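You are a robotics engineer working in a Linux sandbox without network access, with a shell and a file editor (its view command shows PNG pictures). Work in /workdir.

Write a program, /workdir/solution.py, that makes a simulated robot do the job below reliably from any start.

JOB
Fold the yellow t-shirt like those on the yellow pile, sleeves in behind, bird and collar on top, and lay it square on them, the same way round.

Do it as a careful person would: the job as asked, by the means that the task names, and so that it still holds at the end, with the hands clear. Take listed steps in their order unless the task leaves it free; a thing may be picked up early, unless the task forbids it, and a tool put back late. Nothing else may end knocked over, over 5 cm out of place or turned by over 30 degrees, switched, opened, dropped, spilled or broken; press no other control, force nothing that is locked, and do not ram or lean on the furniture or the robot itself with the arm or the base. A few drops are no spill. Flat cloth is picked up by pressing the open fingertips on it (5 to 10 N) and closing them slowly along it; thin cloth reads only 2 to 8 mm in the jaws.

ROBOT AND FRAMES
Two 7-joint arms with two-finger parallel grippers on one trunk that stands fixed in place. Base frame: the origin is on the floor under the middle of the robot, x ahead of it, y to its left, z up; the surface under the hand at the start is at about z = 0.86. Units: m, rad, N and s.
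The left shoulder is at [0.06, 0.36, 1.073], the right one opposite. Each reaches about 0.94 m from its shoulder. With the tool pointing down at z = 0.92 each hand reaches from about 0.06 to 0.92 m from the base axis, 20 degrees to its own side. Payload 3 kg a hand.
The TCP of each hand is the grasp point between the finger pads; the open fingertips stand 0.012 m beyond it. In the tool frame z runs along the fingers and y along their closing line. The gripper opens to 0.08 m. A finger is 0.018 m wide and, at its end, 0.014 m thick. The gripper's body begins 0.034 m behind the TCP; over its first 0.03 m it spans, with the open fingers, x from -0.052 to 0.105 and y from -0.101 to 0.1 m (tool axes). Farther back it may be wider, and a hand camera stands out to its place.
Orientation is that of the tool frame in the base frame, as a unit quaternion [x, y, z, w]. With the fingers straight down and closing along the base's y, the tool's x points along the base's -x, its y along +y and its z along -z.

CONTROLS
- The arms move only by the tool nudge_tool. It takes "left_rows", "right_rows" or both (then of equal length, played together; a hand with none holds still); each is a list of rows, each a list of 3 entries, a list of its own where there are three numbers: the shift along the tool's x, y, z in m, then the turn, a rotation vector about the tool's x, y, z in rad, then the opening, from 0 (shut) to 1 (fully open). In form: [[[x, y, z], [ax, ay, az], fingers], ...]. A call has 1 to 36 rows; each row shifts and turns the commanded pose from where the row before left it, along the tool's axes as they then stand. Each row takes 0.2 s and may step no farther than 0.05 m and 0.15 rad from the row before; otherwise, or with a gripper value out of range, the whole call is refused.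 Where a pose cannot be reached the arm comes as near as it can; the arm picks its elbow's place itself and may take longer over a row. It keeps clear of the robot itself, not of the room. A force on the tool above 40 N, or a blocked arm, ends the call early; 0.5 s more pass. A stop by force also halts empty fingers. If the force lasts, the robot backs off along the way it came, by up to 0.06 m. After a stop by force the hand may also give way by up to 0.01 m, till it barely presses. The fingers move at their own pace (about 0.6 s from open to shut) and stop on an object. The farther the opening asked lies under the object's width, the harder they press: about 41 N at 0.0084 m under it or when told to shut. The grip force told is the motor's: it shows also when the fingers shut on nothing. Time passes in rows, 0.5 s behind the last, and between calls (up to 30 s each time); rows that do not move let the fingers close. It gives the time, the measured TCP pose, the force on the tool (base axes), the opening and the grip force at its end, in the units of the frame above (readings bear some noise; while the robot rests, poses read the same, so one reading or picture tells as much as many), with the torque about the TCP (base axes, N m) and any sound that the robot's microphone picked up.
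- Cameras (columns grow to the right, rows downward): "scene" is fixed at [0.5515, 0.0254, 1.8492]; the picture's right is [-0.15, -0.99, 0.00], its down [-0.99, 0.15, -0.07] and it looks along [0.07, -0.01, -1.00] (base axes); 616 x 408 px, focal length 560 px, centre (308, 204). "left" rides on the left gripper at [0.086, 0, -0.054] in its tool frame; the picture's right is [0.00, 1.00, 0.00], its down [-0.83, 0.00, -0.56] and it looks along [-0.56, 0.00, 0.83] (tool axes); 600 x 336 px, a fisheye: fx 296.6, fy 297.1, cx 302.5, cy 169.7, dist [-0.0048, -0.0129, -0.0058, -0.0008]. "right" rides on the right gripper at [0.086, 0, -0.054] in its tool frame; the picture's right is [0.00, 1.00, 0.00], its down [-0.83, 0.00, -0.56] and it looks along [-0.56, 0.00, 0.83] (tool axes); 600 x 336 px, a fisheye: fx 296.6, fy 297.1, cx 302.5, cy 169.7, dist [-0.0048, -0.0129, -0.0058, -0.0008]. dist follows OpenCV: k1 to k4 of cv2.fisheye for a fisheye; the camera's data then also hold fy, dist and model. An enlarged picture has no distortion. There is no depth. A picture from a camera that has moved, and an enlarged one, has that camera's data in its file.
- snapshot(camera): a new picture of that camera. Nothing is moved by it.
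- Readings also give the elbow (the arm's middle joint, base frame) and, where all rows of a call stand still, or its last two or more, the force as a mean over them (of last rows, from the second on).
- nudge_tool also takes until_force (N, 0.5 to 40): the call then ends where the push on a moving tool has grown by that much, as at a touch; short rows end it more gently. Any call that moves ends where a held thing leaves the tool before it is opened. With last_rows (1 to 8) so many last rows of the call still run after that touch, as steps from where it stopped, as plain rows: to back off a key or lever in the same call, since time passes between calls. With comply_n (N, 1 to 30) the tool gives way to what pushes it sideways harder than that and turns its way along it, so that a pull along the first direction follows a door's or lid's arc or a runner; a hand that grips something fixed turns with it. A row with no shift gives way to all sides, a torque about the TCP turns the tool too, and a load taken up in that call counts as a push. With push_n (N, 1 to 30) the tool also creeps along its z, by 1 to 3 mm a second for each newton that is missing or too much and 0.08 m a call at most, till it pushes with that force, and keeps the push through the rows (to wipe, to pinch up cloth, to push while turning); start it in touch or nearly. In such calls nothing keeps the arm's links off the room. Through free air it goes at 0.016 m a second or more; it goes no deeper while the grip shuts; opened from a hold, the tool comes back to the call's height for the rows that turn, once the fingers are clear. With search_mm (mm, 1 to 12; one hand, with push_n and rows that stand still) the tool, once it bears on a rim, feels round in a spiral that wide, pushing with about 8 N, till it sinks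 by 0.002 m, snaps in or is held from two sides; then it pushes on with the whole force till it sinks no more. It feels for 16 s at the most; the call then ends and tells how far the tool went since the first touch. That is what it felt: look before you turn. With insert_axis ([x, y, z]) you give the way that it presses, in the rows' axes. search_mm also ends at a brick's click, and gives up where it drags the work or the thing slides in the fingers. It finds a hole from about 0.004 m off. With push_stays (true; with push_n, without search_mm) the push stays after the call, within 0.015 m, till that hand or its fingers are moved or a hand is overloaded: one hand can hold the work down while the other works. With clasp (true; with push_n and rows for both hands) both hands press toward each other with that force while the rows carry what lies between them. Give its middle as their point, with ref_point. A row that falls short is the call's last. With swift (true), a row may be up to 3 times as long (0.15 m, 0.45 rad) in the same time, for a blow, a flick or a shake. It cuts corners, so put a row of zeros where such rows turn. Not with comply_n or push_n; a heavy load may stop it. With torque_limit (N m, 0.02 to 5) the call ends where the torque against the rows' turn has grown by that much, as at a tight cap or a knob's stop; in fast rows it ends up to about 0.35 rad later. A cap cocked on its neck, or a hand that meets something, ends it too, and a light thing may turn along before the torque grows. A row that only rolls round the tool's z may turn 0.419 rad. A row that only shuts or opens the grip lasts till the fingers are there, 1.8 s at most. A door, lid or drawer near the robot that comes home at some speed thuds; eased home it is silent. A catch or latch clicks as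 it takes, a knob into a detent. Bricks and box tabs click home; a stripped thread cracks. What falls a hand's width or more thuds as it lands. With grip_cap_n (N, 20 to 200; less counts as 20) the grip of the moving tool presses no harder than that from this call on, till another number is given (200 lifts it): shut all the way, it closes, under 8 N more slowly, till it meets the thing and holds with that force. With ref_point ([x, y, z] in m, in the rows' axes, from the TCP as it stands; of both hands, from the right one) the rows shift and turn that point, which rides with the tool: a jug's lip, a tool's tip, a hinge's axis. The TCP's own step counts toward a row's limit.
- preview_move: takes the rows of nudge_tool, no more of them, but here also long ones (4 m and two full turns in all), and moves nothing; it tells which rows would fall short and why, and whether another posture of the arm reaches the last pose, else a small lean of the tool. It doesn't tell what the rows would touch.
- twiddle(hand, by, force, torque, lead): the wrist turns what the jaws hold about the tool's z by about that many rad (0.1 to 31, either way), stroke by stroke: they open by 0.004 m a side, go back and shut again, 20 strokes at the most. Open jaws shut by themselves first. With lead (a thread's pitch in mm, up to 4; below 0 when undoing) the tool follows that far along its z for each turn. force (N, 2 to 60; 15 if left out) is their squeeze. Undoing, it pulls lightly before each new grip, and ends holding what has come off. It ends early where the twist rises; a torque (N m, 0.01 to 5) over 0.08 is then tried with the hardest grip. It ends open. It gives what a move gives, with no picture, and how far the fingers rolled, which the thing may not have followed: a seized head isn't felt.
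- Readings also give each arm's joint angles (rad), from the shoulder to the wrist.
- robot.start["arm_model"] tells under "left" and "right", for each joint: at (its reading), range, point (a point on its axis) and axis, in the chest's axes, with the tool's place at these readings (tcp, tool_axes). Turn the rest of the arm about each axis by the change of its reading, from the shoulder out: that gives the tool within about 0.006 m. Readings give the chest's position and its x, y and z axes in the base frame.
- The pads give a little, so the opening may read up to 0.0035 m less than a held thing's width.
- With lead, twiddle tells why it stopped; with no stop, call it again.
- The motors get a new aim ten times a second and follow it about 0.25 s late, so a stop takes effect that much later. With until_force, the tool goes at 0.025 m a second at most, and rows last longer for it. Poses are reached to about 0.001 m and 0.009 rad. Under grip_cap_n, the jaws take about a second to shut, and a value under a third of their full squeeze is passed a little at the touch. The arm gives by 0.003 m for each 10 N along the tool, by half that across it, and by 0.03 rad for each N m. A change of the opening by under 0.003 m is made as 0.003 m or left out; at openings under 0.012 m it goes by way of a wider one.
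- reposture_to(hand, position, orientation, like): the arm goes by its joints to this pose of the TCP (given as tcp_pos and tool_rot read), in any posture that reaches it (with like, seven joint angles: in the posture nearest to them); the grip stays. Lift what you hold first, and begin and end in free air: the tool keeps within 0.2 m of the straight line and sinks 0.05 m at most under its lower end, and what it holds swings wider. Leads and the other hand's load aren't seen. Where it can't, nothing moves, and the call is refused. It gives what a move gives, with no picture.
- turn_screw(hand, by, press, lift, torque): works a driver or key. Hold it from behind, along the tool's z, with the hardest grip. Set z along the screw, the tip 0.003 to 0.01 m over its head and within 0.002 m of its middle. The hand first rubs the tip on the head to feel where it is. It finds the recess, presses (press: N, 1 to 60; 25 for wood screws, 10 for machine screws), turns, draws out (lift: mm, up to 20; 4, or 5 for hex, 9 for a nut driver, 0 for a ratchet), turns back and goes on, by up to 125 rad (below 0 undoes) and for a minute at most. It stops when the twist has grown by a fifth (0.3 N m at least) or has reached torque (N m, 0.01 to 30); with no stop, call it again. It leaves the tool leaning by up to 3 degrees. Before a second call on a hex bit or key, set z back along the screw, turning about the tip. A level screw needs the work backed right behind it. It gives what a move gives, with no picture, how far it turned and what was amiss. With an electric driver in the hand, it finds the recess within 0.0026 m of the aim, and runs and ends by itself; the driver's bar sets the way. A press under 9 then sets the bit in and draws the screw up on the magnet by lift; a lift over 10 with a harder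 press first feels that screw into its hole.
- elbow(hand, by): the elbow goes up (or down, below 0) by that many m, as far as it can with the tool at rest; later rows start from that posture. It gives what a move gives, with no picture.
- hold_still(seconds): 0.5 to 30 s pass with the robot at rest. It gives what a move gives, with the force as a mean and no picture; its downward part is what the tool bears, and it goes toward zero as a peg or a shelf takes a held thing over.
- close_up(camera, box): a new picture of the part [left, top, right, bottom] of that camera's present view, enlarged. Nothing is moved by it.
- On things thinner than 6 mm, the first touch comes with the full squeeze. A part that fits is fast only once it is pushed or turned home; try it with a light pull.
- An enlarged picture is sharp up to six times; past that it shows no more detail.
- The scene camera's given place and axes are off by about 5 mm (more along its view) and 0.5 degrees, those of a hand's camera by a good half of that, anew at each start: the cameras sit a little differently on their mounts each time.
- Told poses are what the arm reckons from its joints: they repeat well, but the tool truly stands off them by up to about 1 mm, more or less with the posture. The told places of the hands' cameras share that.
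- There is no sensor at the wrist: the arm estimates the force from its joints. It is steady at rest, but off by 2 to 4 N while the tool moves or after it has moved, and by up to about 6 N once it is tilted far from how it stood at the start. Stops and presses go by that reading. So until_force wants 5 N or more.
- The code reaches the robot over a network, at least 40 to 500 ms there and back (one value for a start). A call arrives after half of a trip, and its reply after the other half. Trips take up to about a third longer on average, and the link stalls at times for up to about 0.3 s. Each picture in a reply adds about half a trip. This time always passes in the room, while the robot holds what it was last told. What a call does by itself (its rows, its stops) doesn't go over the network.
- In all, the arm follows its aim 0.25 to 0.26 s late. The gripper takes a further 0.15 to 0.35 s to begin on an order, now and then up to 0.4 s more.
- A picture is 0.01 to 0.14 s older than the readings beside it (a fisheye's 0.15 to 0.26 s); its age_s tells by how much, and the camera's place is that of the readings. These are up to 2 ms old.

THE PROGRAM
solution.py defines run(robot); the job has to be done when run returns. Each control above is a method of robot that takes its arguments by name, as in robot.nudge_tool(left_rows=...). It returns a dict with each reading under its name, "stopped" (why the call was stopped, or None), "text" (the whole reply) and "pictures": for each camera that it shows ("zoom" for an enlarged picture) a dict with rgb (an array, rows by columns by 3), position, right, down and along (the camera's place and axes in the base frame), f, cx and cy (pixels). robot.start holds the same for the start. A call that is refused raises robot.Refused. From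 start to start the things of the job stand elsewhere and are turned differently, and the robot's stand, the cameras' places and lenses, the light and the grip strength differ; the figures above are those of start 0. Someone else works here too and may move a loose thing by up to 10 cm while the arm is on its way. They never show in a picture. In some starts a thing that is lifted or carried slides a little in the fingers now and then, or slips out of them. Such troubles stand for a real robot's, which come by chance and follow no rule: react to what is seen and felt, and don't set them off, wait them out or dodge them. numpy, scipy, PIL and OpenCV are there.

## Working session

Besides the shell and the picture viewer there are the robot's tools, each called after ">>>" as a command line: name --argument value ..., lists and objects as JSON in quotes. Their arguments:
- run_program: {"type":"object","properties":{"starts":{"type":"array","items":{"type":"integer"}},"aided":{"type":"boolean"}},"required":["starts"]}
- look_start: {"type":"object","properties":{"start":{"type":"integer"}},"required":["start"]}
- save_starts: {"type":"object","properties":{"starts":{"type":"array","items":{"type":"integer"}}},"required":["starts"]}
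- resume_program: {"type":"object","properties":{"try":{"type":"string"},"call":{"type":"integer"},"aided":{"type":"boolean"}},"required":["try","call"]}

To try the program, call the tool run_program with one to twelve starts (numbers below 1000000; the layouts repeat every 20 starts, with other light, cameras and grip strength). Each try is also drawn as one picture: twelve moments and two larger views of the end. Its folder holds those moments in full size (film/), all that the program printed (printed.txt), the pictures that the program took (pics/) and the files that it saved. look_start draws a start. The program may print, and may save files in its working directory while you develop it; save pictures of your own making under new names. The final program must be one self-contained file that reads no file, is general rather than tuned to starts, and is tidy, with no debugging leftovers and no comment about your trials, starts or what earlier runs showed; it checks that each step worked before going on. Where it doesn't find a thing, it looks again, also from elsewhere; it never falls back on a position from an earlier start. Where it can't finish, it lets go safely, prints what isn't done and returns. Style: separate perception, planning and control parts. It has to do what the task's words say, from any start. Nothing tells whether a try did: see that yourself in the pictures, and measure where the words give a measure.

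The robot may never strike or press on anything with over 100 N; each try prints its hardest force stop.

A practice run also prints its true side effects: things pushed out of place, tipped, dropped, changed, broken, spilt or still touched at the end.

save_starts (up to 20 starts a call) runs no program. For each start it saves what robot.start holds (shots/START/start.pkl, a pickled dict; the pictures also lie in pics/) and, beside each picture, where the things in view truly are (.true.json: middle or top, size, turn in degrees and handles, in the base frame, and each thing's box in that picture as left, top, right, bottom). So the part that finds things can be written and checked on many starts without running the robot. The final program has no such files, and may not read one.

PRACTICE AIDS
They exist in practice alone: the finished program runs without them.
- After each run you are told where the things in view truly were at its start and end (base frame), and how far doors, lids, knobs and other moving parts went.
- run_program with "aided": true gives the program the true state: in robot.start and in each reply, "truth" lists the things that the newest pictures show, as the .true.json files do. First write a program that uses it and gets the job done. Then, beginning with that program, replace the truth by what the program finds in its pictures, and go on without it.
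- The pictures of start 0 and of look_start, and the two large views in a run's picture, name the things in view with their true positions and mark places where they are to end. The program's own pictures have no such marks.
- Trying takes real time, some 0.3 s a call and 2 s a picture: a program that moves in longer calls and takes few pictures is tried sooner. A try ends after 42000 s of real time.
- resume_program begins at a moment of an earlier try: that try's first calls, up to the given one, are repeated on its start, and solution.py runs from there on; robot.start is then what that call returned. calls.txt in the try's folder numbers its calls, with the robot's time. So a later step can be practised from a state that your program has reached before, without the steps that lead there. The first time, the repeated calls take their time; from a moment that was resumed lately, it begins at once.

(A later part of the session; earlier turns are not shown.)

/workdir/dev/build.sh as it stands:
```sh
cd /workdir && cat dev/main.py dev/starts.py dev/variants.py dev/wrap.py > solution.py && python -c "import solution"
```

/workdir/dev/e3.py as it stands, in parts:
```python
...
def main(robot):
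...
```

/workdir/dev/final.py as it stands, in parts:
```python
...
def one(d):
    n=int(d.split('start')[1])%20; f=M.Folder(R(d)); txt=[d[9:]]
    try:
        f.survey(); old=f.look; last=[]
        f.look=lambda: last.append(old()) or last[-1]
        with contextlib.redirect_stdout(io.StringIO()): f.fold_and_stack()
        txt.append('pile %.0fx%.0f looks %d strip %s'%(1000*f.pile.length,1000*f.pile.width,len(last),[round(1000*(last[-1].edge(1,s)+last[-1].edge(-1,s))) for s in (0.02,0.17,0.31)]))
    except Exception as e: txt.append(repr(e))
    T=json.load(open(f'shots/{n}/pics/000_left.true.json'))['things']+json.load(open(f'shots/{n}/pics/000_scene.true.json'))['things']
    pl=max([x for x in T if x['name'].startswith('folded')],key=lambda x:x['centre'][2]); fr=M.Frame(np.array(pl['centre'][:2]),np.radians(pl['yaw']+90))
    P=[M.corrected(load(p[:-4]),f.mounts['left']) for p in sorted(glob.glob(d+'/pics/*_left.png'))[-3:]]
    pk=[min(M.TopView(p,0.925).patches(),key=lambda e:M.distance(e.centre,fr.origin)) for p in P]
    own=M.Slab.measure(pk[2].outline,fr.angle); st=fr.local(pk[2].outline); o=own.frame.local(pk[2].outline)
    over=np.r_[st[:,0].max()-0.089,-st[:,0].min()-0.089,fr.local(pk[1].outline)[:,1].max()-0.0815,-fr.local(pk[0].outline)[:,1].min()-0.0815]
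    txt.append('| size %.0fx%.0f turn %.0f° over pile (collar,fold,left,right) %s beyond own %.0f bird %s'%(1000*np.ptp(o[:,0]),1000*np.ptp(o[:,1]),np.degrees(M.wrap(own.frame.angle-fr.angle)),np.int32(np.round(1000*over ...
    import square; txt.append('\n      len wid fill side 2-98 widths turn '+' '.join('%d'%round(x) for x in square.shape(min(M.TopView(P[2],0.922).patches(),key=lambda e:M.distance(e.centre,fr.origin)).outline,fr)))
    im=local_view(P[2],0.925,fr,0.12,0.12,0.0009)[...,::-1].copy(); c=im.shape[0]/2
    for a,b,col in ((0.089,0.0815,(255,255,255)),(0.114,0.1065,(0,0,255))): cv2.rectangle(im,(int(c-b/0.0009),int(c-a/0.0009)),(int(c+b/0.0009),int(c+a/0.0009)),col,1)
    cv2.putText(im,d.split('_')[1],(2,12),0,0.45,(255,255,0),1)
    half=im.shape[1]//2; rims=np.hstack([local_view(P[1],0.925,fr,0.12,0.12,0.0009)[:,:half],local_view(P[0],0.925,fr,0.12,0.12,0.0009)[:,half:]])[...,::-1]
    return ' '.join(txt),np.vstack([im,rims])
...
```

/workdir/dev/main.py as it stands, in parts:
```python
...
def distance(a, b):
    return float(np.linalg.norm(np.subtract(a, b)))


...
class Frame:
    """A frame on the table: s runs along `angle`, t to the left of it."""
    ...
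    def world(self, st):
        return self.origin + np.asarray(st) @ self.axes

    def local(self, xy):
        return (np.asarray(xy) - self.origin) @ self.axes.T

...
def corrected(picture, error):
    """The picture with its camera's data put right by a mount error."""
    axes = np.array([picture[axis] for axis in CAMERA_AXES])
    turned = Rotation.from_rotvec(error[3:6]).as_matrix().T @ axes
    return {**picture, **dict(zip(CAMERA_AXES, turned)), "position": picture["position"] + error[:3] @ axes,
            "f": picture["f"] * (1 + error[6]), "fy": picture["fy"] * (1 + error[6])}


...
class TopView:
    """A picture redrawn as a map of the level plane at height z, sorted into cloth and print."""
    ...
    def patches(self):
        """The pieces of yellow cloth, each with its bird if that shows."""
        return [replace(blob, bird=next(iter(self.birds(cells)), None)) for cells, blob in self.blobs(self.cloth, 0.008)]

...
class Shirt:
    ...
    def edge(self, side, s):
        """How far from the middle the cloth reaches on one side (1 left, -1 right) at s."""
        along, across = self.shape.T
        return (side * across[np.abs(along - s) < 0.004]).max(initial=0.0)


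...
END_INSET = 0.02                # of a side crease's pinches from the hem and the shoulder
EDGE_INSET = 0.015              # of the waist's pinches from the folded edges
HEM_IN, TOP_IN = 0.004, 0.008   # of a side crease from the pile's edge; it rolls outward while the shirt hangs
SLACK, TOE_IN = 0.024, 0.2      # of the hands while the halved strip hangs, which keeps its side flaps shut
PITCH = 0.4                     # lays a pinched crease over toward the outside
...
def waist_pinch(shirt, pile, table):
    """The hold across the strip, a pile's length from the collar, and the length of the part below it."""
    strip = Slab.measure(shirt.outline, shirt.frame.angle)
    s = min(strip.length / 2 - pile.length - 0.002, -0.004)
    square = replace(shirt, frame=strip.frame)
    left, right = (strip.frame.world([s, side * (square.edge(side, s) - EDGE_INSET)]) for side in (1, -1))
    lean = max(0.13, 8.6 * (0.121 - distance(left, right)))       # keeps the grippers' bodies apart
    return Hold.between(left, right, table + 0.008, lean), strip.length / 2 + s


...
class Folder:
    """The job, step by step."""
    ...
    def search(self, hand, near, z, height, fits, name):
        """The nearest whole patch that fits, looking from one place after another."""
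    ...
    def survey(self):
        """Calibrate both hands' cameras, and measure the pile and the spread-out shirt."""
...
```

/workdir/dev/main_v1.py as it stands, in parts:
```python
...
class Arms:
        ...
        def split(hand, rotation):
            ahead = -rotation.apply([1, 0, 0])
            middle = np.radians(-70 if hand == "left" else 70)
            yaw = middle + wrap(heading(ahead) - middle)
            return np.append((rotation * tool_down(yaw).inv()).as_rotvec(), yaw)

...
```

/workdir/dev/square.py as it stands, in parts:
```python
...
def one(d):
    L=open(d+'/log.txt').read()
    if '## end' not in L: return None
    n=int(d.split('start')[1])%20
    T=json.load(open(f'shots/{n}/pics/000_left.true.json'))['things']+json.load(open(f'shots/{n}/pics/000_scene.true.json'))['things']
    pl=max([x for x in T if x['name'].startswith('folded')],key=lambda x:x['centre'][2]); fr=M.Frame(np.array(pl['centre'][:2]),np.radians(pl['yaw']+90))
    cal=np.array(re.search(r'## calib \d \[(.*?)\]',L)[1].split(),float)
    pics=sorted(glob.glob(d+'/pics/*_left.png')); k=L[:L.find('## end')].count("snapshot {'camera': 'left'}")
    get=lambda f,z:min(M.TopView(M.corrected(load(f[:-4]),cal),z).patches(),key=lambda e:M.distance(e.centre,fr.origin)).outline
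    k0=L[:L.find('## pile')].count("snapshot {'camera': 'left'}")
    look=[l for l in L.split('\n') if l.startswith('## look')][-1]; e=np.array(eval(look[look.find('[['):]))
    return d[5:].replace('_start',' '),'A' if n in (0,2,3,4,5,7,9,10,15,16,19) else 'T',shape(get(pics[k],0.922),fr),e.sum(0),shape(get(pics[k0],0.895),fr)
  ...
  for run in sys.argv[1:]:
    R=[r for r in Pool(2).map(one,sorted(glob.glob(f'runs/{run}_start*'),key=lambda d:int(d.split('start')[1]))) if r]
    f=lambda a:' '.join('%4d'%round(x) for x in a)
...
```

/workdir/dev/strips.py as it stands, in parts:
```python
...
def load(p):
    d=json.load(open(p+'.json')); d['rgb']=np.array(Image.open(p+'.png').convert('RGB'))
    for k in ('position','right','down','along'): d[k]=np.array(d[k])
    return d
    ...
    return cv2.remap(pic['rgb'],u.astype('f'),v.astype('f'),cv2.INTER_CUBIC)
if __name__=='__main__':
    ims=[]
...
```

```bash
cd /workdir && sed -n 195,262p runs/026_start186/log.txt | grep -v "^    Q" | cut -c1-230; sed -n 195,262p runs/026_start191/log.txt | grep -v "^    Q" | cut -c1-230 | head -24
```

```text
102 nudge_tool {'left_rows': 1, 'push_n': 8} real=1775 t=175.2 l [0.5644, -0.1049, 0.8764] Fz7.4 w0.0067 r [0.669, -0.1625, 0.8762] Fz9.6 w0.0062
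103 nudge_tool {'left_rows': 4} real=1820 t=176.6 l [0.5626, -0.1029, 0.9263] Fz-0.4 w0.0067 r [0.6691, -0.1633, 0.9247] Fz-3.3 w0.0062
## pinched 6.7/6.2
104 nudge_tool {'left_rows': 6} real=1873 t=178.5 l [0.5545, -0.0798, 1.073] Fz0.1 w0.0067 r [0.6571, -0.1463, 1.0732] Fz-1.5 w0.0062
105 nudge_tool {'left_rows': 21} real=2016 t=183.3 l [0.4143, 0.3339, 1.1363] Fz0.9 w0.0065 r [0.4001, 0.2306, 1.1375] Fz0.0 w0.0059
106 snapshot {'camera': 'left'} real=2022
## placed_by (array([-0.0008,  0.0016]), -0.0056, 0.0024)
107 snapshot {'camera': 'right'} real=2037
## placed_by (array([-0.0019, -0.004 ]), -0.0312, 0.0079)
108 nudge_tool {'left_rows': 13} real=2153 t=187.6 l [0.7034, 0.2899, 1.0971] Fz2.1 w0.0065 r [0.6883, 0.1882, 1.0987] Fz0.0 w0.0059
109 nudge_tool {'left_rows': 11} real=2244 t=190.4 l [0.5432, 0.317, 0.9982] Fz2.0 w0.0065 r [0.5279, 0.2073, 0.997] Fz2.3 w0.0059
110 nudge_tool {'left_rows': 5} real=2308 t=192.2 l [0.519, 0.3288, 0.9398] Fz2.2 w0.0065 r [0.5018, 0.204, 0.9395] Fz-0.4 w0.0059
111 nudge_tool {'left_rows': 1} real=2350 t=193.9 l [0.5188, 0.3286, 0.9398] Fz1.6 w0.0516 r [0.5017, 0.2041, 0.9396] Fz0.1 w0.0521
112 nudge_tool {'left_rows': 5} real=2378 t=195.5 l [0.4981, 0.3317, 0.9847] Fz1.9 w0.0516 r [0.479, 0.2077, 0.9842] Fz-2.4 w0.0521
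113 nudge_tool {'left_rows': 6} real=2382 t=197.7 l [0.5076, 0.4102, 1.1258] Fz0.1 w0.0516 r [0.4776, 0.1271, 1.1255] Fz-0.7 w0.0521
114 nudge_tool {'left_rows': 8} real=2387 t=200.0 l [0.5365, 0.3243, 0.9735] Fz1.0 w0.0397 r [0.5184, 0.2041, 0.9731] Fz0.9 w0.0402
115 nudge_tool {'left_rows': 2} real=2403 t=201.1 l [0.5369, 0.323, 0.946] Fz1.0 w0.0397 r [0.5195, 0.2035, 0.9468] Fz-0.2 w0.0402
116 nudge_tool {'left_rows': 9, 'push_n': 12} real=2496 t=203.6 l [0.5366, 0.3188, 0.9302] Fz5.0 w0.0397 r [0.5209, 0.2097, 0.9276] Fz10.2 w0.0402
117 nudge_tool {'left_rows': 9, 'push_n': 12} real=2602 t=206.0 l [0.5369, 0.319, 0.9289] Fz11.3 w0.0397 r [0.521, 0.2101, 0.9275] Fz11.4 w0.0402
118 nudge_tool {'left_rows': 3} real=2641 t=207.6 l [0.5356, 0.3231, 0.9709] Fz0.5 w0.0397 r [0.5189, 0.2031, 0.9687] Fz0.3 w0.0402
119 nudge_tool {'left_rows': 2} real=2644 t=208.7 l [0.5761, 0.3174, 0.9738] Fz1.1 w0.0397 r [0.5581, 0.1999, 0.9742] Fz0.4 w0.0402
120 nudge_tool {'left_rows': 2} real=2658 t=209.8 l [0.5752, 0.3184, 0.9455] Fz0.0 w0.0397 r [0.5591, 0.1969, 0.9459] Fz2.3 w0.0402
121 nudge_tool {'left_rows': 9, 'push_n': 12} real=2753 t=212.2 l [0.5752, 0.3144, 0.9295] Fz10.0 w0.0397 r [0.5601, 0.2029, 0.9276] Fz9.6 w0.0402
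122 nudge_tool {'left_rows': 3} real=2796 t=213.5 l [0.575, 0.3165, 0.9701] Fz1.1 w0.0397 r [0.559, 0.1986, 0.9693] Fz-1.8 w0.0402
123 nudge_tool {'left_rows': 2} real=2799 t=214.7 l [0.6152, 0.3133, 0.9739] Fz0.3 w0.0397 r [0.5977, 0.1922, 0.9747] Fz-1.9 w0.0402
124 nudge_tool {'left_rows': 2} real=2809 t=215.8 l [0.6145, 0.312, 0.9464] Fz1.3 w0.0397 r [0.5972, 0.1931, 0.9464] Fz-0.1 w0.0402
125 nudge_tool {'left_rows': 9, 'push_n': 12} real=2894 t=218.2 l [0.6143, 0.3082, 0.9285] Fz8.9 w0.0397 r [0.5981, 0.199, 0.9272] Fz10.9 w0.0402
126 nudge_tool {'left_rows': 3} real=2930 t=219.5 l [0.6144, 0.3119, 0.9716] Fz0.4 w0.0397 r [0.598, 0.1929, 0.9679] Fz-1.2 w0.0402
127 nudge_tool {'left_rows': 6} real=2938 t=221.3 l [0.6211, 0.3951, 1.1141] Fz0.3 w0.0397 r [0.5911, 0.1102, 1.1148] Fz-1.3 w0.0402
128 reposture_to {'hand': 'right'} real=2944 t=224.0 l [0.6208, 0.3947, 1.1137] Fz1.4 w0.0397 r [0.5226, -0.1338, 1.2784] Fz-0.9 w0.0402
129 reposture_to {'hand': 'left'} real=2953 t=227.6 l [0.5335, 0.2567, 1.1798] Fz0.6 w0.0397 r [0.5227, -0.1337, 1.2784] Fz-0.6 w0.0402
130 nudge_tool {'left_rows': 1} real=2956 t=228.9 l [0.5337, 0.2566, 1.1797] Fz-0.1 w0.0797 r [0.5227, -0.1338, 1.2785] Fz-1.5 w0.0799
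131 reposture_to {'hand': 'left'} real=2961 t=231.6 l [0.6005, 0.1785, 1.1225] Fz0.3 w0.0797 r [0.5223, -0.1339, 1.2777] Fz-2.0 w0.0799
132 snapshot {'camera': 'left'} real=2963
133 reposture_to {'hand': 'left'} real=2967 t=233.4 l [0.6226, 0.3348, 1.1223] Fz-0.4 w0.0797 r [0.5227, -0.134, 1.2779] Fz-1.5 w0.0799
134 snapshot {'camera': 'left'} real=2968
135 reposture_to {'hand': 'left'} real=2973 t=235.2 l [0.612, 0.2571, 1.1218] Fz-0.5 w0.0797 r [0.5225, -0.134, 1.2779] Fz-0.8 w0.0799
136 snapshot {'camera': 'left'} real=2975
102 nudge_tool {'left_rows': 4} real=1947 t=176.6 l [0.5511, -0.0967, 0.9257] Fz-2.0 w0.0070 r [0.6564, -0.1616, 0.9256] Fz-1.1 w0.0067
## pinched 7.0/6.7
103 nudge_tool {'left_rows': 6} real=1992 t=178.4 l [0.5409, -0.076, 1.0735] Fz-1.3 w0.0070 r [0.6439, -0.1444, 1.0732] Fz-1.4 w0.0067
104 nudge_tool {'left_rows': 20} real=2124 t=183.0 l [0.3642, 0.31, 1.133] Fz0.3 w0.0067 r [0.384, 0.2082, 1.1344] Fz-2.2 w0.0064
105 snapshot {'camera': 'left'} real=2129
## placed_by (array([0.0005, 0.0005]), -0.0103, 0.0018)
106 snapshot {'camera': 'right'} real=2140
## placed_by (array([-0.0032, -0.0033]), -0.0236, 0.0073)
107 nudge_tool {'left_rows': 13} real=2249 t=187.1 l [0.6476, 0.3603, 1.0931] Fz0.3 w0.0067 r [0.6641, 0.2555, 1.0944] Fz-0.2 w0.0061
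108 nudge_tool {'left_rows': 11} real=2335 t=190.0 l [0.4944, 0.3351, 0.9958] Fz2.5 w0.0067 r [0.5145, 0.2271, 0.9966] Fz-0.3 w0.0061
109 nudge_tool {'left_rows': 5} real=2382 t=191.6 l [0.4681, 0.3393, 0.9381] Fz2.0 w0.0067 r [0.4899, 0.2156, 0.9375] Fz0.5 w0.0061
110 nudge_tool {'left_rows': 1} real=2429 t=193.2 l [0.4682, 0.3398, 0.9383] Fz1.3 w0.0519 r [0.4901, 0.2158, 0.9377] Fz0.3 w0.0525
111 nudge_tool {'left_rows': 5} real=2467 t=195.0 l [0.4471, 0.3361, 0.9824] Fz-0.5 w0.0519 r [0.4681, 0.2117, 0.9826] Fz-0.6 w0.0525
112 nudge_tool {'left_rows': 6} real=2472 t=196.9 l [0.4429, 0.4163, 1.1243] Fz0.4 w0.0519 r [0.4802, 0.1332, 1.1246] Fz-1.8 w0.0525
113 nudge_tool {'left_rows': 8} real=2478 t=199.2 l [0.4865, 0.3404, 0.9724] Fz-0.6 w0.0400 r [0.5066, 0.2198, 0.9714] Fz-1.2 w0.0406
114 nudge_tool {'left_rows': 2} real=2493 t=200.2 l [0.4854, 0.3407, 0.9441] Fz-0.5 w0.0400 r [0.5077, 0.2205, 0.945] Fz-0.4 w0.0406
115 nudge_tool {'left_rows': 9, 'push_n': 12} real=2594 t=202.6 l [0.4872, 0.3357, 0.9291] Fz10.3 w0.0397 r [0.5069, 0.2253, 0.9287] Fz10.7 w0.0403
116 nudge_tool {'left_rows': 3} real=2634 t=203.8 l [0.4856, 0.34, 0.9691] Fz0.8 w0.0400 r [0.5056, 0.2214, 0.9654] Fz-1.7 w0.0406
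117 nudge_tool {'left_rows': 2} real=2638 t=205.0 l [0.5247, 0.347, 0.9729] Fz0.4 w0.0400 r [0.5464, 0.2275, 0.9735] Fz-0.7 w0.0406
118 nudge_tool {'left_rows': 2} real=2651 t=206.1 l [0.5253, 0.3473, 0.9446] Fz0.3 w0.0400 r [0.545, 0.2281, 0.9443] Fz0.0 w0.0406
119 nudge_tool {'left_rows': 9, 'push_n': 12} real=2754 t=208.5 l [0.5269, 0.3433, 0.9294] Fz10.7 w0.0400 r [0.5454, 0.2325, 0.9287] Fz11.9 w0.0391
120 nudge_tool {'left_rows': 3} real=2801 t=209.7 l [0.5241, 0.346, 0.9694] Fz0.3 w0.0400 r [0.5461, 0.2283, 0.9659] Fz-1.3 w0.0394
121 nudge_tool {'left_rows': 2} real=2806 t=211.4 l [0.5636, 0.3548, 0.9725] Fz-0.3 w0.0400 r [0.5828, 0.2364, 0.9737] Fz-0.8 w0.0394
122 nudge_tool {'left_rows': 2} real=2840 t=213.3 l [0.5633, 0.3541, 0.9444] Fz1.1 w0.0400 r [0.5855, 0.233, 0.9438] Fz-0.6 w0.0394
```

```bash
cd /workdir && python - <<'E'
import json,numpy as np,glob
for n in range(0,6):
    T=json.load(open(f'shots/{n}/pics/000_scene.true.json'))['things']
    for t in T:
        if 'neck' in t:
            oc=np.array(t['own_corners'])[:,:2]; c=oc.mean(0); d=oc[1]-oc[0]; d/=np.linalg.norm(d)
            print(n,t['name'],'neck lateral', round(1000*(np.array(t['neck'][:2])-c)@d,1), {k:v for k,v in t.items() if k not in ('box','corners','own_corners','name')} if n==0 else '')
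E
cat > dev/collar.py <<'E'
"""Collar tips of the end states. usage: collar.py BATCH..."""
import sys,glob,re,json; sys.path.insert(0,'dev')
import numpy as np, cv2, main as M
from strips import load
from multiprocessing import Pool
def one(d):
    n=int(d.split('start')[1])%20
    T=json.load(open(f'shots/{n}/pics/000_left.true.json'))['things']+json.load(open(f'shots/{n}/pics/000_scene.true.json'))['things']
    pl=max([x for x in T if x['name'].startswith('folded')],key=lambda x:x['centre'][2]); fr=M.Frame(np.array(pl['centre'][:2]),np.radians(pl['yaw']+90))
    pics=sorted(glob.glob(d+'/pics/*_left.png'))
    try:
        L=open(d+'/log.txt').read()
        if '## end' not in L: return None
        cal=np.array(re.search(r'## calib \d \[(.*?)\]',L)[1].split(),float); k=L[:L.find('## end')].count("snapshot {'camera': 'left'}")
    except FileNotFoundError:
        import final
        f=M.Folder(final.R(d)); f.survey(); cal=f.mounts['left']; k=len(pics)-1
    e=min(M.TopView(M.corrected(load(pics[k][:-4]),cal),0.922).patches(),key=lambda e:M.distance(e.centre,fr.origin))
    st=fr.local(e.outline); tips=[]
    for side in (1,-1):
        q=st[(side*st[:,1]>0.015)&(side*st[:,1]<0.068)]; tips.append(q[np.argmax(q[:,0])])
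    edges=[[st[np.abs(st[:,0]-s)<0.003,1].max(),st[np.abs(st[:,0]-s)<0.003,1].min()] for s in (-0.07,0.0,0.05)]
    return d[5:].replace('_start',' '),'A' if n in (0,2,3,4,5,7,9,10,15,16,19) else 'T',1000*np.r_[np.mean(tips,0)[1],tips[0][0]-tips[1][0],tips[0][1]-tips[1][1],fr.local(e.bird.centre)[1],np.ravel(edges),np.mean(edges,1)]
if __name__=='__main__':
  for run in sys.argv[1:]:
    R=[r for r in Pool(2).map(one,sorted(glob.glob(f'runs/{run}_start*'),key=lambda d:int(d.split('start')[1]))) if r]
    f=lambda a:' '.join('%4d'%round(x) for x in a)
    print(' '*11+'neck  ds  gap bird | fold l r  mid l r  top l r | centres')
    for r in R: print(r[0].ljust(8),r[1],f(r[2]))
    for k in 'AT':
        a=[r[2] for r in R if r[1]==k]
        if a: print('mean    ',k,f(np.mean(a,0)),' sd neck %.1f'%np.std(a,0)[0])
E
python dev/collar.py 016 022 023 025 026
```

```text
0 yellow t-shirt neck lateral 0.1 {'centre': [0.642, -0.18, 0.862], 'top_z': 0.869, 'lies_open': 1.0, 'neck': [0.801, -0.206, 0.862]}
1 yellow t-shirt neck lateral -0.2 
2 yellow t-shirt neck lateral 0.2 
3 yellow t-shirt neck lateral 0.6 
4 yellow t-shirt neck lateral -0.4 
5 yellow t-shirt neck lateral -0.3 
           neck  ds  gap bird | fold l r  mid l r  top l r | centres
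016 120  A    4   -2   89   -1   71  -78   78  -77   81  -79   -4    0    1
016 121  T    1    7   87   -1   77  -75   75  -79   76  -86    1   -2   -5
016 125  A   10   -3   87    1   76  -72   86  -69   92  -70    2    8   11
016 127  A   -3   -3   90   -5   75  -77   81  -84   90  -85   -1   -2    2
016 128  T    9    9   88    7   83  -69   83  -78   83  -81    7    3    1
016 130  A   -5    4   88   -4   71  -76   78  -79   80  -84   -2   -1   -2
016 132  T   10    2   90    8   83  -72   89  -71   98  -72    5    9   13
016 133  T   10   -1   84    6   78  -76   84  -78   85  -81    1    3    2
016 134  T   14    2   87    5   81  -79   88  -72   89  -71    1    8    9
016 136  A    0    1   88   -3   72  -77   82  -74   87  -74   -3    4    7
016 139  A    7   -1   89    2   72  -76   80  -76   86  -78   -2    2    4
mean     A    2   -1   88   -2   73  -76   81  -77   86  -78   -2    2    4  sd neck 5.0
mean     T    9    4   87    5   80  -75   84  -76   86  -78    3    4    4  sd neck 4.5
           neck  ds  gap bird | fold l r  mid l r  top l r | centres
022 1000 A   -4    1   83   -6   68  -75   71  -82   75  -86   -4   -5   -6
022 1001 T   -6    7   74    3   70  -64   75  -71   74  -80    3    2   -3
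022 1013 T   -1    3   79   -3   73  -66   72  -74   77  -74    3   -1    1
022 1022 A    4    0   84    1   75  -77   81  -74   88  -77   -1    4    5
022 1028 T   -5   -1   87   -3   77  -71   77  -78   82  -84    3    0   -1
022 1039 A    3   -2   84    4   81  -74   89  -75   94  -75    4    7   10
022 1046 T    8    4   89    6   81  -67   90  -71   93  -81    7   10    6
022 1052 T   22    1   88   10   80  -72   86  -85   89  -91    4    0   -1
022 1071 T   -2   -3   82   -1   75  -69   79  -72   86  -78    3    4    4
022 1076 A    9    1   91    4   82  -69   85  -70   90  -70    6    8   10
022 1083 A    5   -1   83    5   79  -73   81  -75   89  -77    3    3    6
022 1095 A    0    1   89    3   79  -68   82  -73   86  -79    5    4    3
mean     A    3    0   86    2   77  -73   82  -75   87  -77    2    3    5  sd neck 4.0
mean     T    3    2   83    2   76  -68   80  -75   83  -81    4    2    1  sd neck 9.8
           neck  ds  gap bird | fold l r  mid l r  top l r | centres
023 141  T    4    5   84    6   75  -70   76  -73   77  -78    2    2    0
023 142  A   19   -7   88    5   75  -71   85  -70   90  -74    2    7    8
023 144  A    2   -4   88   -5   66  -77   73  -73   77  -73   -6    0    2
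023 146  T    3   -2   83    3   77  -66   83  -72   89  -76    6    6    7
023 148  T    6    2   74  -10   71  -76   74  -84   73  -81   -3   -5   -4
023 149  A    0   -4   83   -4   70  -75   73  -72   75  -72   -2    0    2
023 152  T    7   -2   71    3   73  -71   85  -72   88  -72    1    7    8
023 154  T   20   -4   84    7   76  -68   80  -77   85  -82    4    1    2
023 155  A    6    1   87    3   74  -67   84  -71   92  -69    4    6   11
023 157  T   18   -5   85   15   87  -64   92  -72   92  -76   11   10    8
023 158  T    3   -1   83    4   75  -68   79  -71   85  -74    4    4    5
023 160  A   17   -2   83    5   71  -68   74  -71   79  -70    2    1    4
mean     A    9   -3   86    1   71  -72   78  -72   82  -72    0    3    5  sd neck 7.6
mean     T    9   -1   80    4   76  -69   81  -74   84  -77    4    4    4  sd neck 6.7
           neck  ds  gap bird | fold l r  mid l r  top l r | centres
025 161  T    2    1   86   -2   73  -67   75  -73   82  -83    3    1    0
025 162  A    4   -7   73    5   74  -70   90  -77   85  -82    2    6    1
025 165  A    0    4   89    1   67  -74   77  -83   84  -91   -4   -3   -4
025 167  A   10   -5   88    4   75  -63   78  -79   86  -90    6   -1   -2
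025 168  T    1   -3   86   -3   76  -75   80  -79   87  -92    0    1   -3
025 172  T    3   -2   87    3   79  -68   83  -77   89  -86    5    3    2
025 173  T    3   -2   83    1   78  -74   82  -78   84  -82    2    2    1
025 174  T    8    0   89    8   82  -67   80  -76   84  -84    7    2    0
025 175  A   10   -1   89    6   74  -66   80  -80   85  -92    4    0   -4
025 176  A    3   -5   90    0   71  -68   81  -75   84  -80    1    3    2
025 177  T    6   -1   84    4   79  -66   81  -71   87  -71    6    5    8
025 178  T    6   -4   82    3   80  -67   85  -71   91  -70    7    7   11
mean     A    5   -3   86    3   72  -68   81  -79   85  -87    2    1   -1  sd neck 3.8
mean     T    4   -2   85    2   78  -69   81  -75   86  -81    4    3    3  sd neck 2.2
           neck  ds  gap bird | fold l r  mid l r  top l r | centres
026 180  A    2    0   83   -4   67  -73   78  -73   83  -75   -3    3    4
026 181  T    7    3   89    2   78  -71   82  -78   93  -84    3    2    5
026 182  A    8   -1   89    4   76  -70   83  -80   91  -87    3    1    2
026 183  A   12   -3   85    4   70  -66   76  -72   82  -78    2    2    2
026 184  A    2   -3   88    1   68  -71   76  -78   84  -82   -2   -1    1
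026 186  T   22   -7   82   11   81  -66   87  -71   91  -77    7    8    7
026 188  T   10   -9   88   -1   70  -76   79  -79   89  -82   -3    0    3
026 189  A   10   -4   88   -2   76  -73   81  -74   86  -77    2    3    5
026 190  A    6   -7   85   -1   77  -73   81  -74   85  -78    2    3    4
026 191  T   20   -7   89    8   77  -69   90  -72   90  -73    4    9    8
026 197  T   11    2   85    4   78  -77   87  -73   94  -83    1    7    5
026 199  A    5   -4   84   -5   71  -75   72  -76   77  -79   -2   -2   -1
mean     A    7   -3   86    0   72  -71   78  -75   84  -79    0    1    2  sd neck 3.6
mean     T   14   -4   87    5   77  -72   85  -75   91  -80    2    5    6  sd neck 5.9
```

```bash
cd /workdir && cat > dev/hangpics.py <<'E'
import sys,glob,re; import cv2, numpy as np
ims=[]
for a in sys.argv[1:]:
    b,n=a.split('_'); d=f'runs/{b}_start{n}'; L=open(d+'/log.txt').read(); i=L.rfind('## pinched'); col=[]
    for h in ('left','right'):
        f=sorted(glob.glob(d+f'/pics/*_{h}.png'))[L[:i].count("snapshot {'camera': '%s'}"%h)+1]
        im=cv2.imread(f)[:,200:400].astype(np.float32); im=np.clip(im*150/np.percentile(im[50:200,60:140,2],80),0,255).astype(np.uint8)
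        im=cv2.resize(im,None,fx=1.35,fy=1.35,interpolation=cv2.INTER_CUBIC); cv2.putText(im,n+h[0],(2,16),0,0.6,(255,255,0),2); col.append(im)
    ims.append(np.vstack(col))
cv2.imwrite('/tmp/m.png',np.hstack(ims))
E
python dev/hangpics.py 026_186 026_191 026_181 026_197 026_188 026_180
```

```text
(no output)
```

View /tmp/m.png

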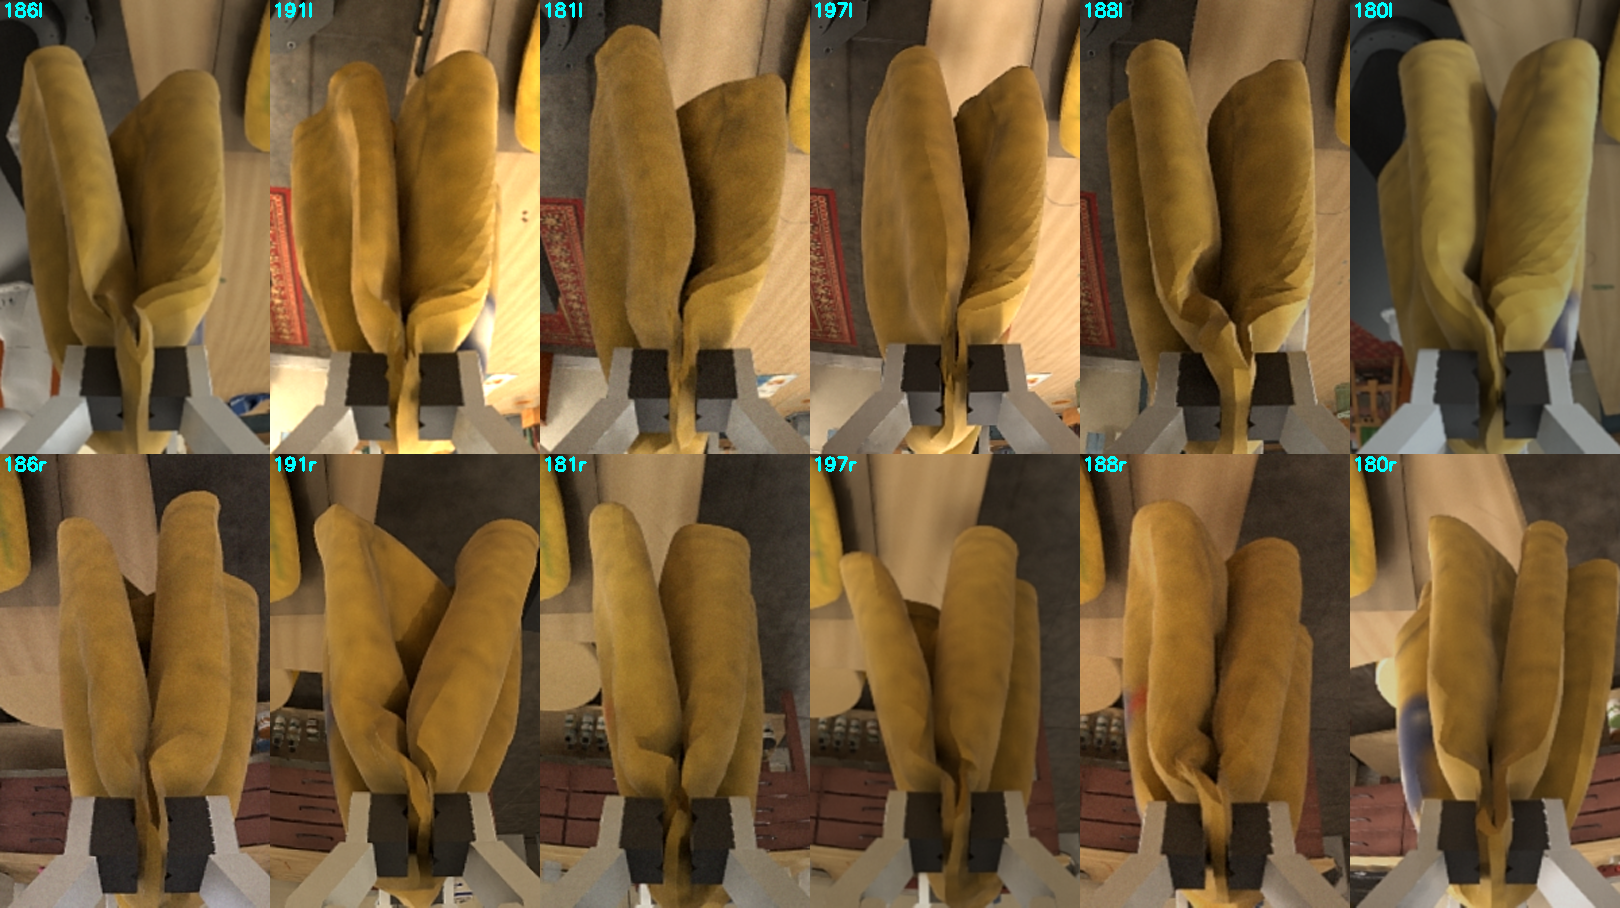

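```bash
cd /workdir && python - <<'E'
import sys,glob,re,ast,json; sys.path.insert(0,'dev')
import numpy as np, main as M
for run in ('012','013','014','015'):
  rows=[]
  for d in sorted(glob.glob(f'runs/{run}_start*'),key=lambda d:int(d.split('start')[1])):
    L=open(d+'/log.txt').read()
    if '## end' not in L or 'TRUTH' not in L: continue
    n=int(d.split('start')[1])%20
    T=json.load(open(glob.glob(f'shots/{n}/pics/*left.true.json')[0]))['things']+json.load(open(glob.glob(f'shots/{n}/pics/*scene.true.json')[0]))['things']
    pl=max([x for x in T if x['name'].startswith('folded')],key=lambda x:x['centre'][2])
    fr=M.Frame(np.array(pl['centre'][:2]),np.radians(pl['yaw']+90))
    i=L.rfind('## pinched')
    tr=lambda s:[ast.literal_eval(l.strip()[6:]) for l in s.split('\n') if 'TRUTH' in l]
    before=tr(L[:i])[-1]; end=tr(L[i:])[-1]
    m=re.findall(r'## strip Slab\(frame=Frame\(origin=array\(\[(.*?),(.*?)\]\), angle=(.*?)\)',L)[-1]
    sf=M.Frame(np.array([float(m[0]),float(m[1])]),float(m[2]))
    rows.append([n in (0,2,3,4,5,7,9,10,15,16,19),1000*sf.local(before['neck'][:2])[1],1000*sf.local(np.array(before['own_corners'])[:2,:2])[:,1].mean(),1000*fr.local(end['neck'][:2])[1],1000*fr.local(np.array(end['own_corners'])[:2,:2])[:,1].mean()])
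  R=np.array(rows)
  for k in (1,0):
    r=R[R[:,0]==k]
    if len(r): print(run,'AT'[1-k],len(r),'strip neck, hem; end neck, hem',np.round(r[:,1:].mean(0),1),'sd',np.round(r[:,1:].std(0),1),'neck',np.round(r[:,3]),'hem',np.round(r[:,4]))
E
```

```text
012 A 6 strip neck, hem; end neck, hem [-1.3  1.3 -0.5 -0.3] sd [1.5 2.  6.8 5.4] neck [-0. -7. 12. -3.  4. -8.] hem [-3. -8.  2. 10. -2. -1.]
012 T 6 strip neck, hem; end neck, hem [ 6.5  3.3  5.7 -0.6] sd [2.1 1.9 2.5 5.4] neck [ 7. 11.  4.  4.  5.  3.] hem [ 2. -6.  8. -9.  2. -1.]
013 A 6 strip neck, hem; end neck, hem [ 0.8  1.   2.8 -1.7] sd [3.  3.  3.4 4.6] neck [ 7.  2. -1.  5.  6. -1.] hem [  3.   1.  -2. -10.  -4.   2.]
013 T 6 strip neck, hem; end neck, hem [ 6.3  3.9  6.8 -2.3] sd [ 2.9  3.9  7.8 18.6] neck [ 8.  3. 21. 10.  4. -4.] hem [ -1.  11.  -9. -40.  13.  11.]
014 A 6 strip neck, hem; end neck, hem [-2.4 -3.   0.1 -2.6] sd [1.9 4.1 8.2 7.3] neck [ -1.  10.  -7. -12.  10.   0.] hem [ -5.  10.   2. -12.  -2.  -9.]
014 T 6 strip neck, hem; end neck, hem [ 7.8 -0.9 10.8  0.8] sd [2.2 1.4 3.9 5.9] neck [18.  6.  7.  9. 12. 13.] hem [ 0. -3. -7. 11. -2.  6.]
015 A 6 strip neck, hem; end neck, hem [ 0.8  1.1  2.6 -4.2] sd [3.2 2.9 3.9 7.7] neck [ 6. -3.  0.  0.  4.  8.] hem [-17.  -9.   3.   0.   5.  -7.]
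015 T 6 strip neck, hem; end neck, hem [6.6 3.  4.6 5.5] sd [2.6 3.8 7.7 7.2] neck [19.  4. -1. -7.  5.  7.] hem [15.  2. -6.  1. 11. 10.]
```

```bash
cd /workdir && sed -n 197,240p runs/026_start182/log.txt | grep -v "^    Q" | cut -c1-200; python -c "
import cv2,numpy as np
a=[cv2.imread('runs/026_start182/film/'+n) for n in ('09_201s.png','10_239s.png')]; print(a[0].shape); cv2.imwrite('/tmp/m.png',np.hstack(a))"
```

```text
## pinched 5.5/6.8
103 nudge_tool {'left_rows': 6} real=1993 t=189.9 l [0.6687, -0.0724, 1.0741] Fz0.1 w0.0055 r [0.584, -0.155, 1.0749] Fz-0.3 w0.0068
104 nudge_tool {'left_rows': 20} real=2143 t=194.9 l [0.4051, 0.2754, 1.1343] Fz0.3 w0.0055 r [0.4471, 0.1831, 1.1325] Fz0.4 w0.0065
105 snapshot {'camera': 'left'} real=2156
## placed_by (array([ 0.0007, -0.0019]), -0.0092, 0.0030)
106 snapshot {'camera': 'right'} real=2184
## placed_by (array([ 0.0022, -0.002 ]), -0.0189, 0.0051)
107 nudge_tool {'left_rows': 12} real=2345 t=200.5 l [0.6583, 0.3877, 1.091] Fz1.5 w0.0053 r [0.6984, 0.2954, 1.0889] Fz-0.4 w0.0061
108 nudge_tool {'left_rows': 12} real=2472 t=203.9 l [0.525, 0.3334, 0.9951] Fz0.9 w0.0053 r [0.5696, 0.2323, 0.9961] Fz-0.8 w0.0053
109 nudge_tool {'left_rows': 5} real=2561 t=205.8 l [0.4988, 0.329, 0.9367] Fz0.9 w0.0053 r [0.549, 0.2168, 0.9362] Fz-0.1 w0.0053
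110 nudge_tool {'left_rows': 1} real=2632 t=207.6 l [0.4988, 0.3288, 0.9364] Fz0.7 w0.0524 r [0.5489, 0.2166, 0.9361] Fz0.0 w0.0521
111 nudge_tool {'left_rows': 5} real=2678 t=209.5 l [0.4781, 0.3198, 0.9815] Fz-0.1 w0.0524 r [0.5283, 0.2082, 0.9818] Fz-1.0 w0.0521
112 nudge_tool {'left_rows': 6} real=2683 t=211.6 l [0.464, 0.4019, 1.122] Fz-0.3 w0.0524 r [0.5526, 0.1299, 1.1215] Fz-0.6 w0.0521
113 nudge_tool {'left_rows': 8} real=2690 t=214.3 l [0.5156, 0.3352, 0.9709] Fz0.8 w0.0405 r [0.5648, 0.2245, 0.9705] Fz1.2 w0.0401
114 nudge_tool {'left_rows': 2} real=2711 t=215.6 l [0.5149, 0.335, 0.9434] Fz1.1 w0.0405 r [0.5647, 0.2247, 0.9437] Fz0.4 w0.0401
115 nudge_tool {'left_rows': 9, 'push_n': 12} real=2824 t=218.2 l [0.517, 0.332, 0.9288] Fz10.9 w0.0403 r [0.5638, 0.2291, 0.9288] Fz11.0 w0.0401
116 nudge_tool {'left_rows': 3} real=2878 t=219.6 l [0.5157, 0.3342, 0.9673] Fz-0.4 w0.0405 r [0.5636, 0.2255, 0.9642] Fz0.0 w0.0401
117 nudge_tool {'left_rows': 2} real=2882 t=220.8 l [0.5512, 0.3505, 0.9714] Fz-0.3 w0.0405 r [0.601, 0.2405, 0.9715] Fz1.4 w0.0401
118 nudge_tool {'left_rows': 2} real=2903 t=222.3 l [0.5517, 0.3524, 0.9428] Fz1.4 w0.0405 r [0.6006, 0.2417, 0.9428] Fz0.2 w0.0401
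119 nudge_tool {'left_rows': 9, 'push_n': 12} real=2991 t=224.9 l [0.5535, 0.3498, 0.9293] Fz11.0 w0.0403 r [0.5998, 0.2449, 0.9294] Fz11.2 w0.0401
120 nudge_tool {'left_rows': 3} real=3033 t=226.4 l [0.551, 0.3501, 0.9682] Fz-0.2 w0.0405 r [0.5995, 0.2419, 0.9641] Fz0.3 w0.0401
121 nudge_tool {'left_rows': 2} real=3037 t=227.9 l [0.5877, 0.3678, 0.9709] Fz0.6 w0.0405 r [0.6355, 0.2561, 0.9712] Fz0.7 w0.0401
122 nudge_tool {'left_rows': 2} real=3050 t=229.2 l [0.5873, 0.3685, 0.9431] Fz1.3 w0.0405 r [0.6358, 0.2552, 0.9426] Fz-0.9 w0.0401
123 nudge_tool {'left_rows': 9, 'push_n': 12} real=3123 t=231.8 l [0.5891, 0.365, 0.9292] Fz10.2 w0.0403 r [0.6365, 0.2595, 0.9336] Fz11.1 w0.0403
124 nudge_tool {'left_rows': 3} real=3155 t=233.2 l [0.5885, 0.3662, 0.9672] Fz-0.4 w0.0405 r [0.6351, 0.2566, 0.9635] Fz-0.8 w0.0401
(400, 640, 3)
```

View /tmp/m.png

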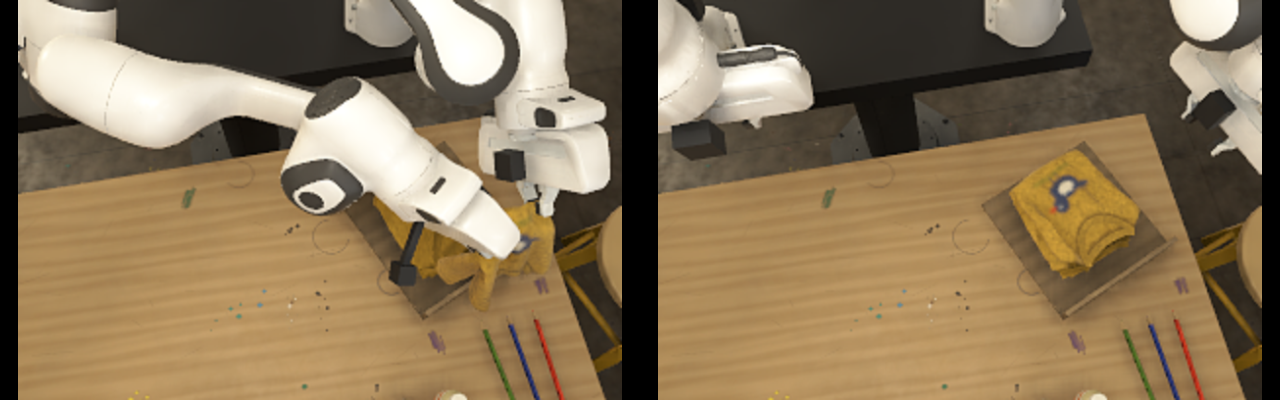

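```bash
cd /workdir && cp dev/main.py dev/main_v6.py && python - <<'E'
p='dev/main.py'; s=open(p).read()
s=s.replace("""EDGE_INSET = 0.015              # of the waist's pinches from the folded edges
""","""EDGE_INSET = 0.015              # of the waist's pinches from the folded edges
WAIST_SLANT = 0.0015            # of the waist's pinches along the strip, against the collar's drift to the left
""")
old="""    left, right = (strip.frame.world([s, side * (square.edge(side, s) - EDGE_INSET)]) for side in (1, -1))
"""
new="""    left, right = (strip.frame.world([s - side * WAIST_SLANT, side * (square.edge(side, s) - EDGE_INSET)]) for side in (1, -1))
"""
assert old in s; s=s.replace(old,new); open(p,'w').write(s)
E
python dev/replay.py dev/main.py 022_start1039 | tail -3; cat dev/variants.py; sh dev/build.sh && echo built
```

```text
Done: the shirt lies folded on the pile.
calls 65
_VARIANTS = {}
built
```

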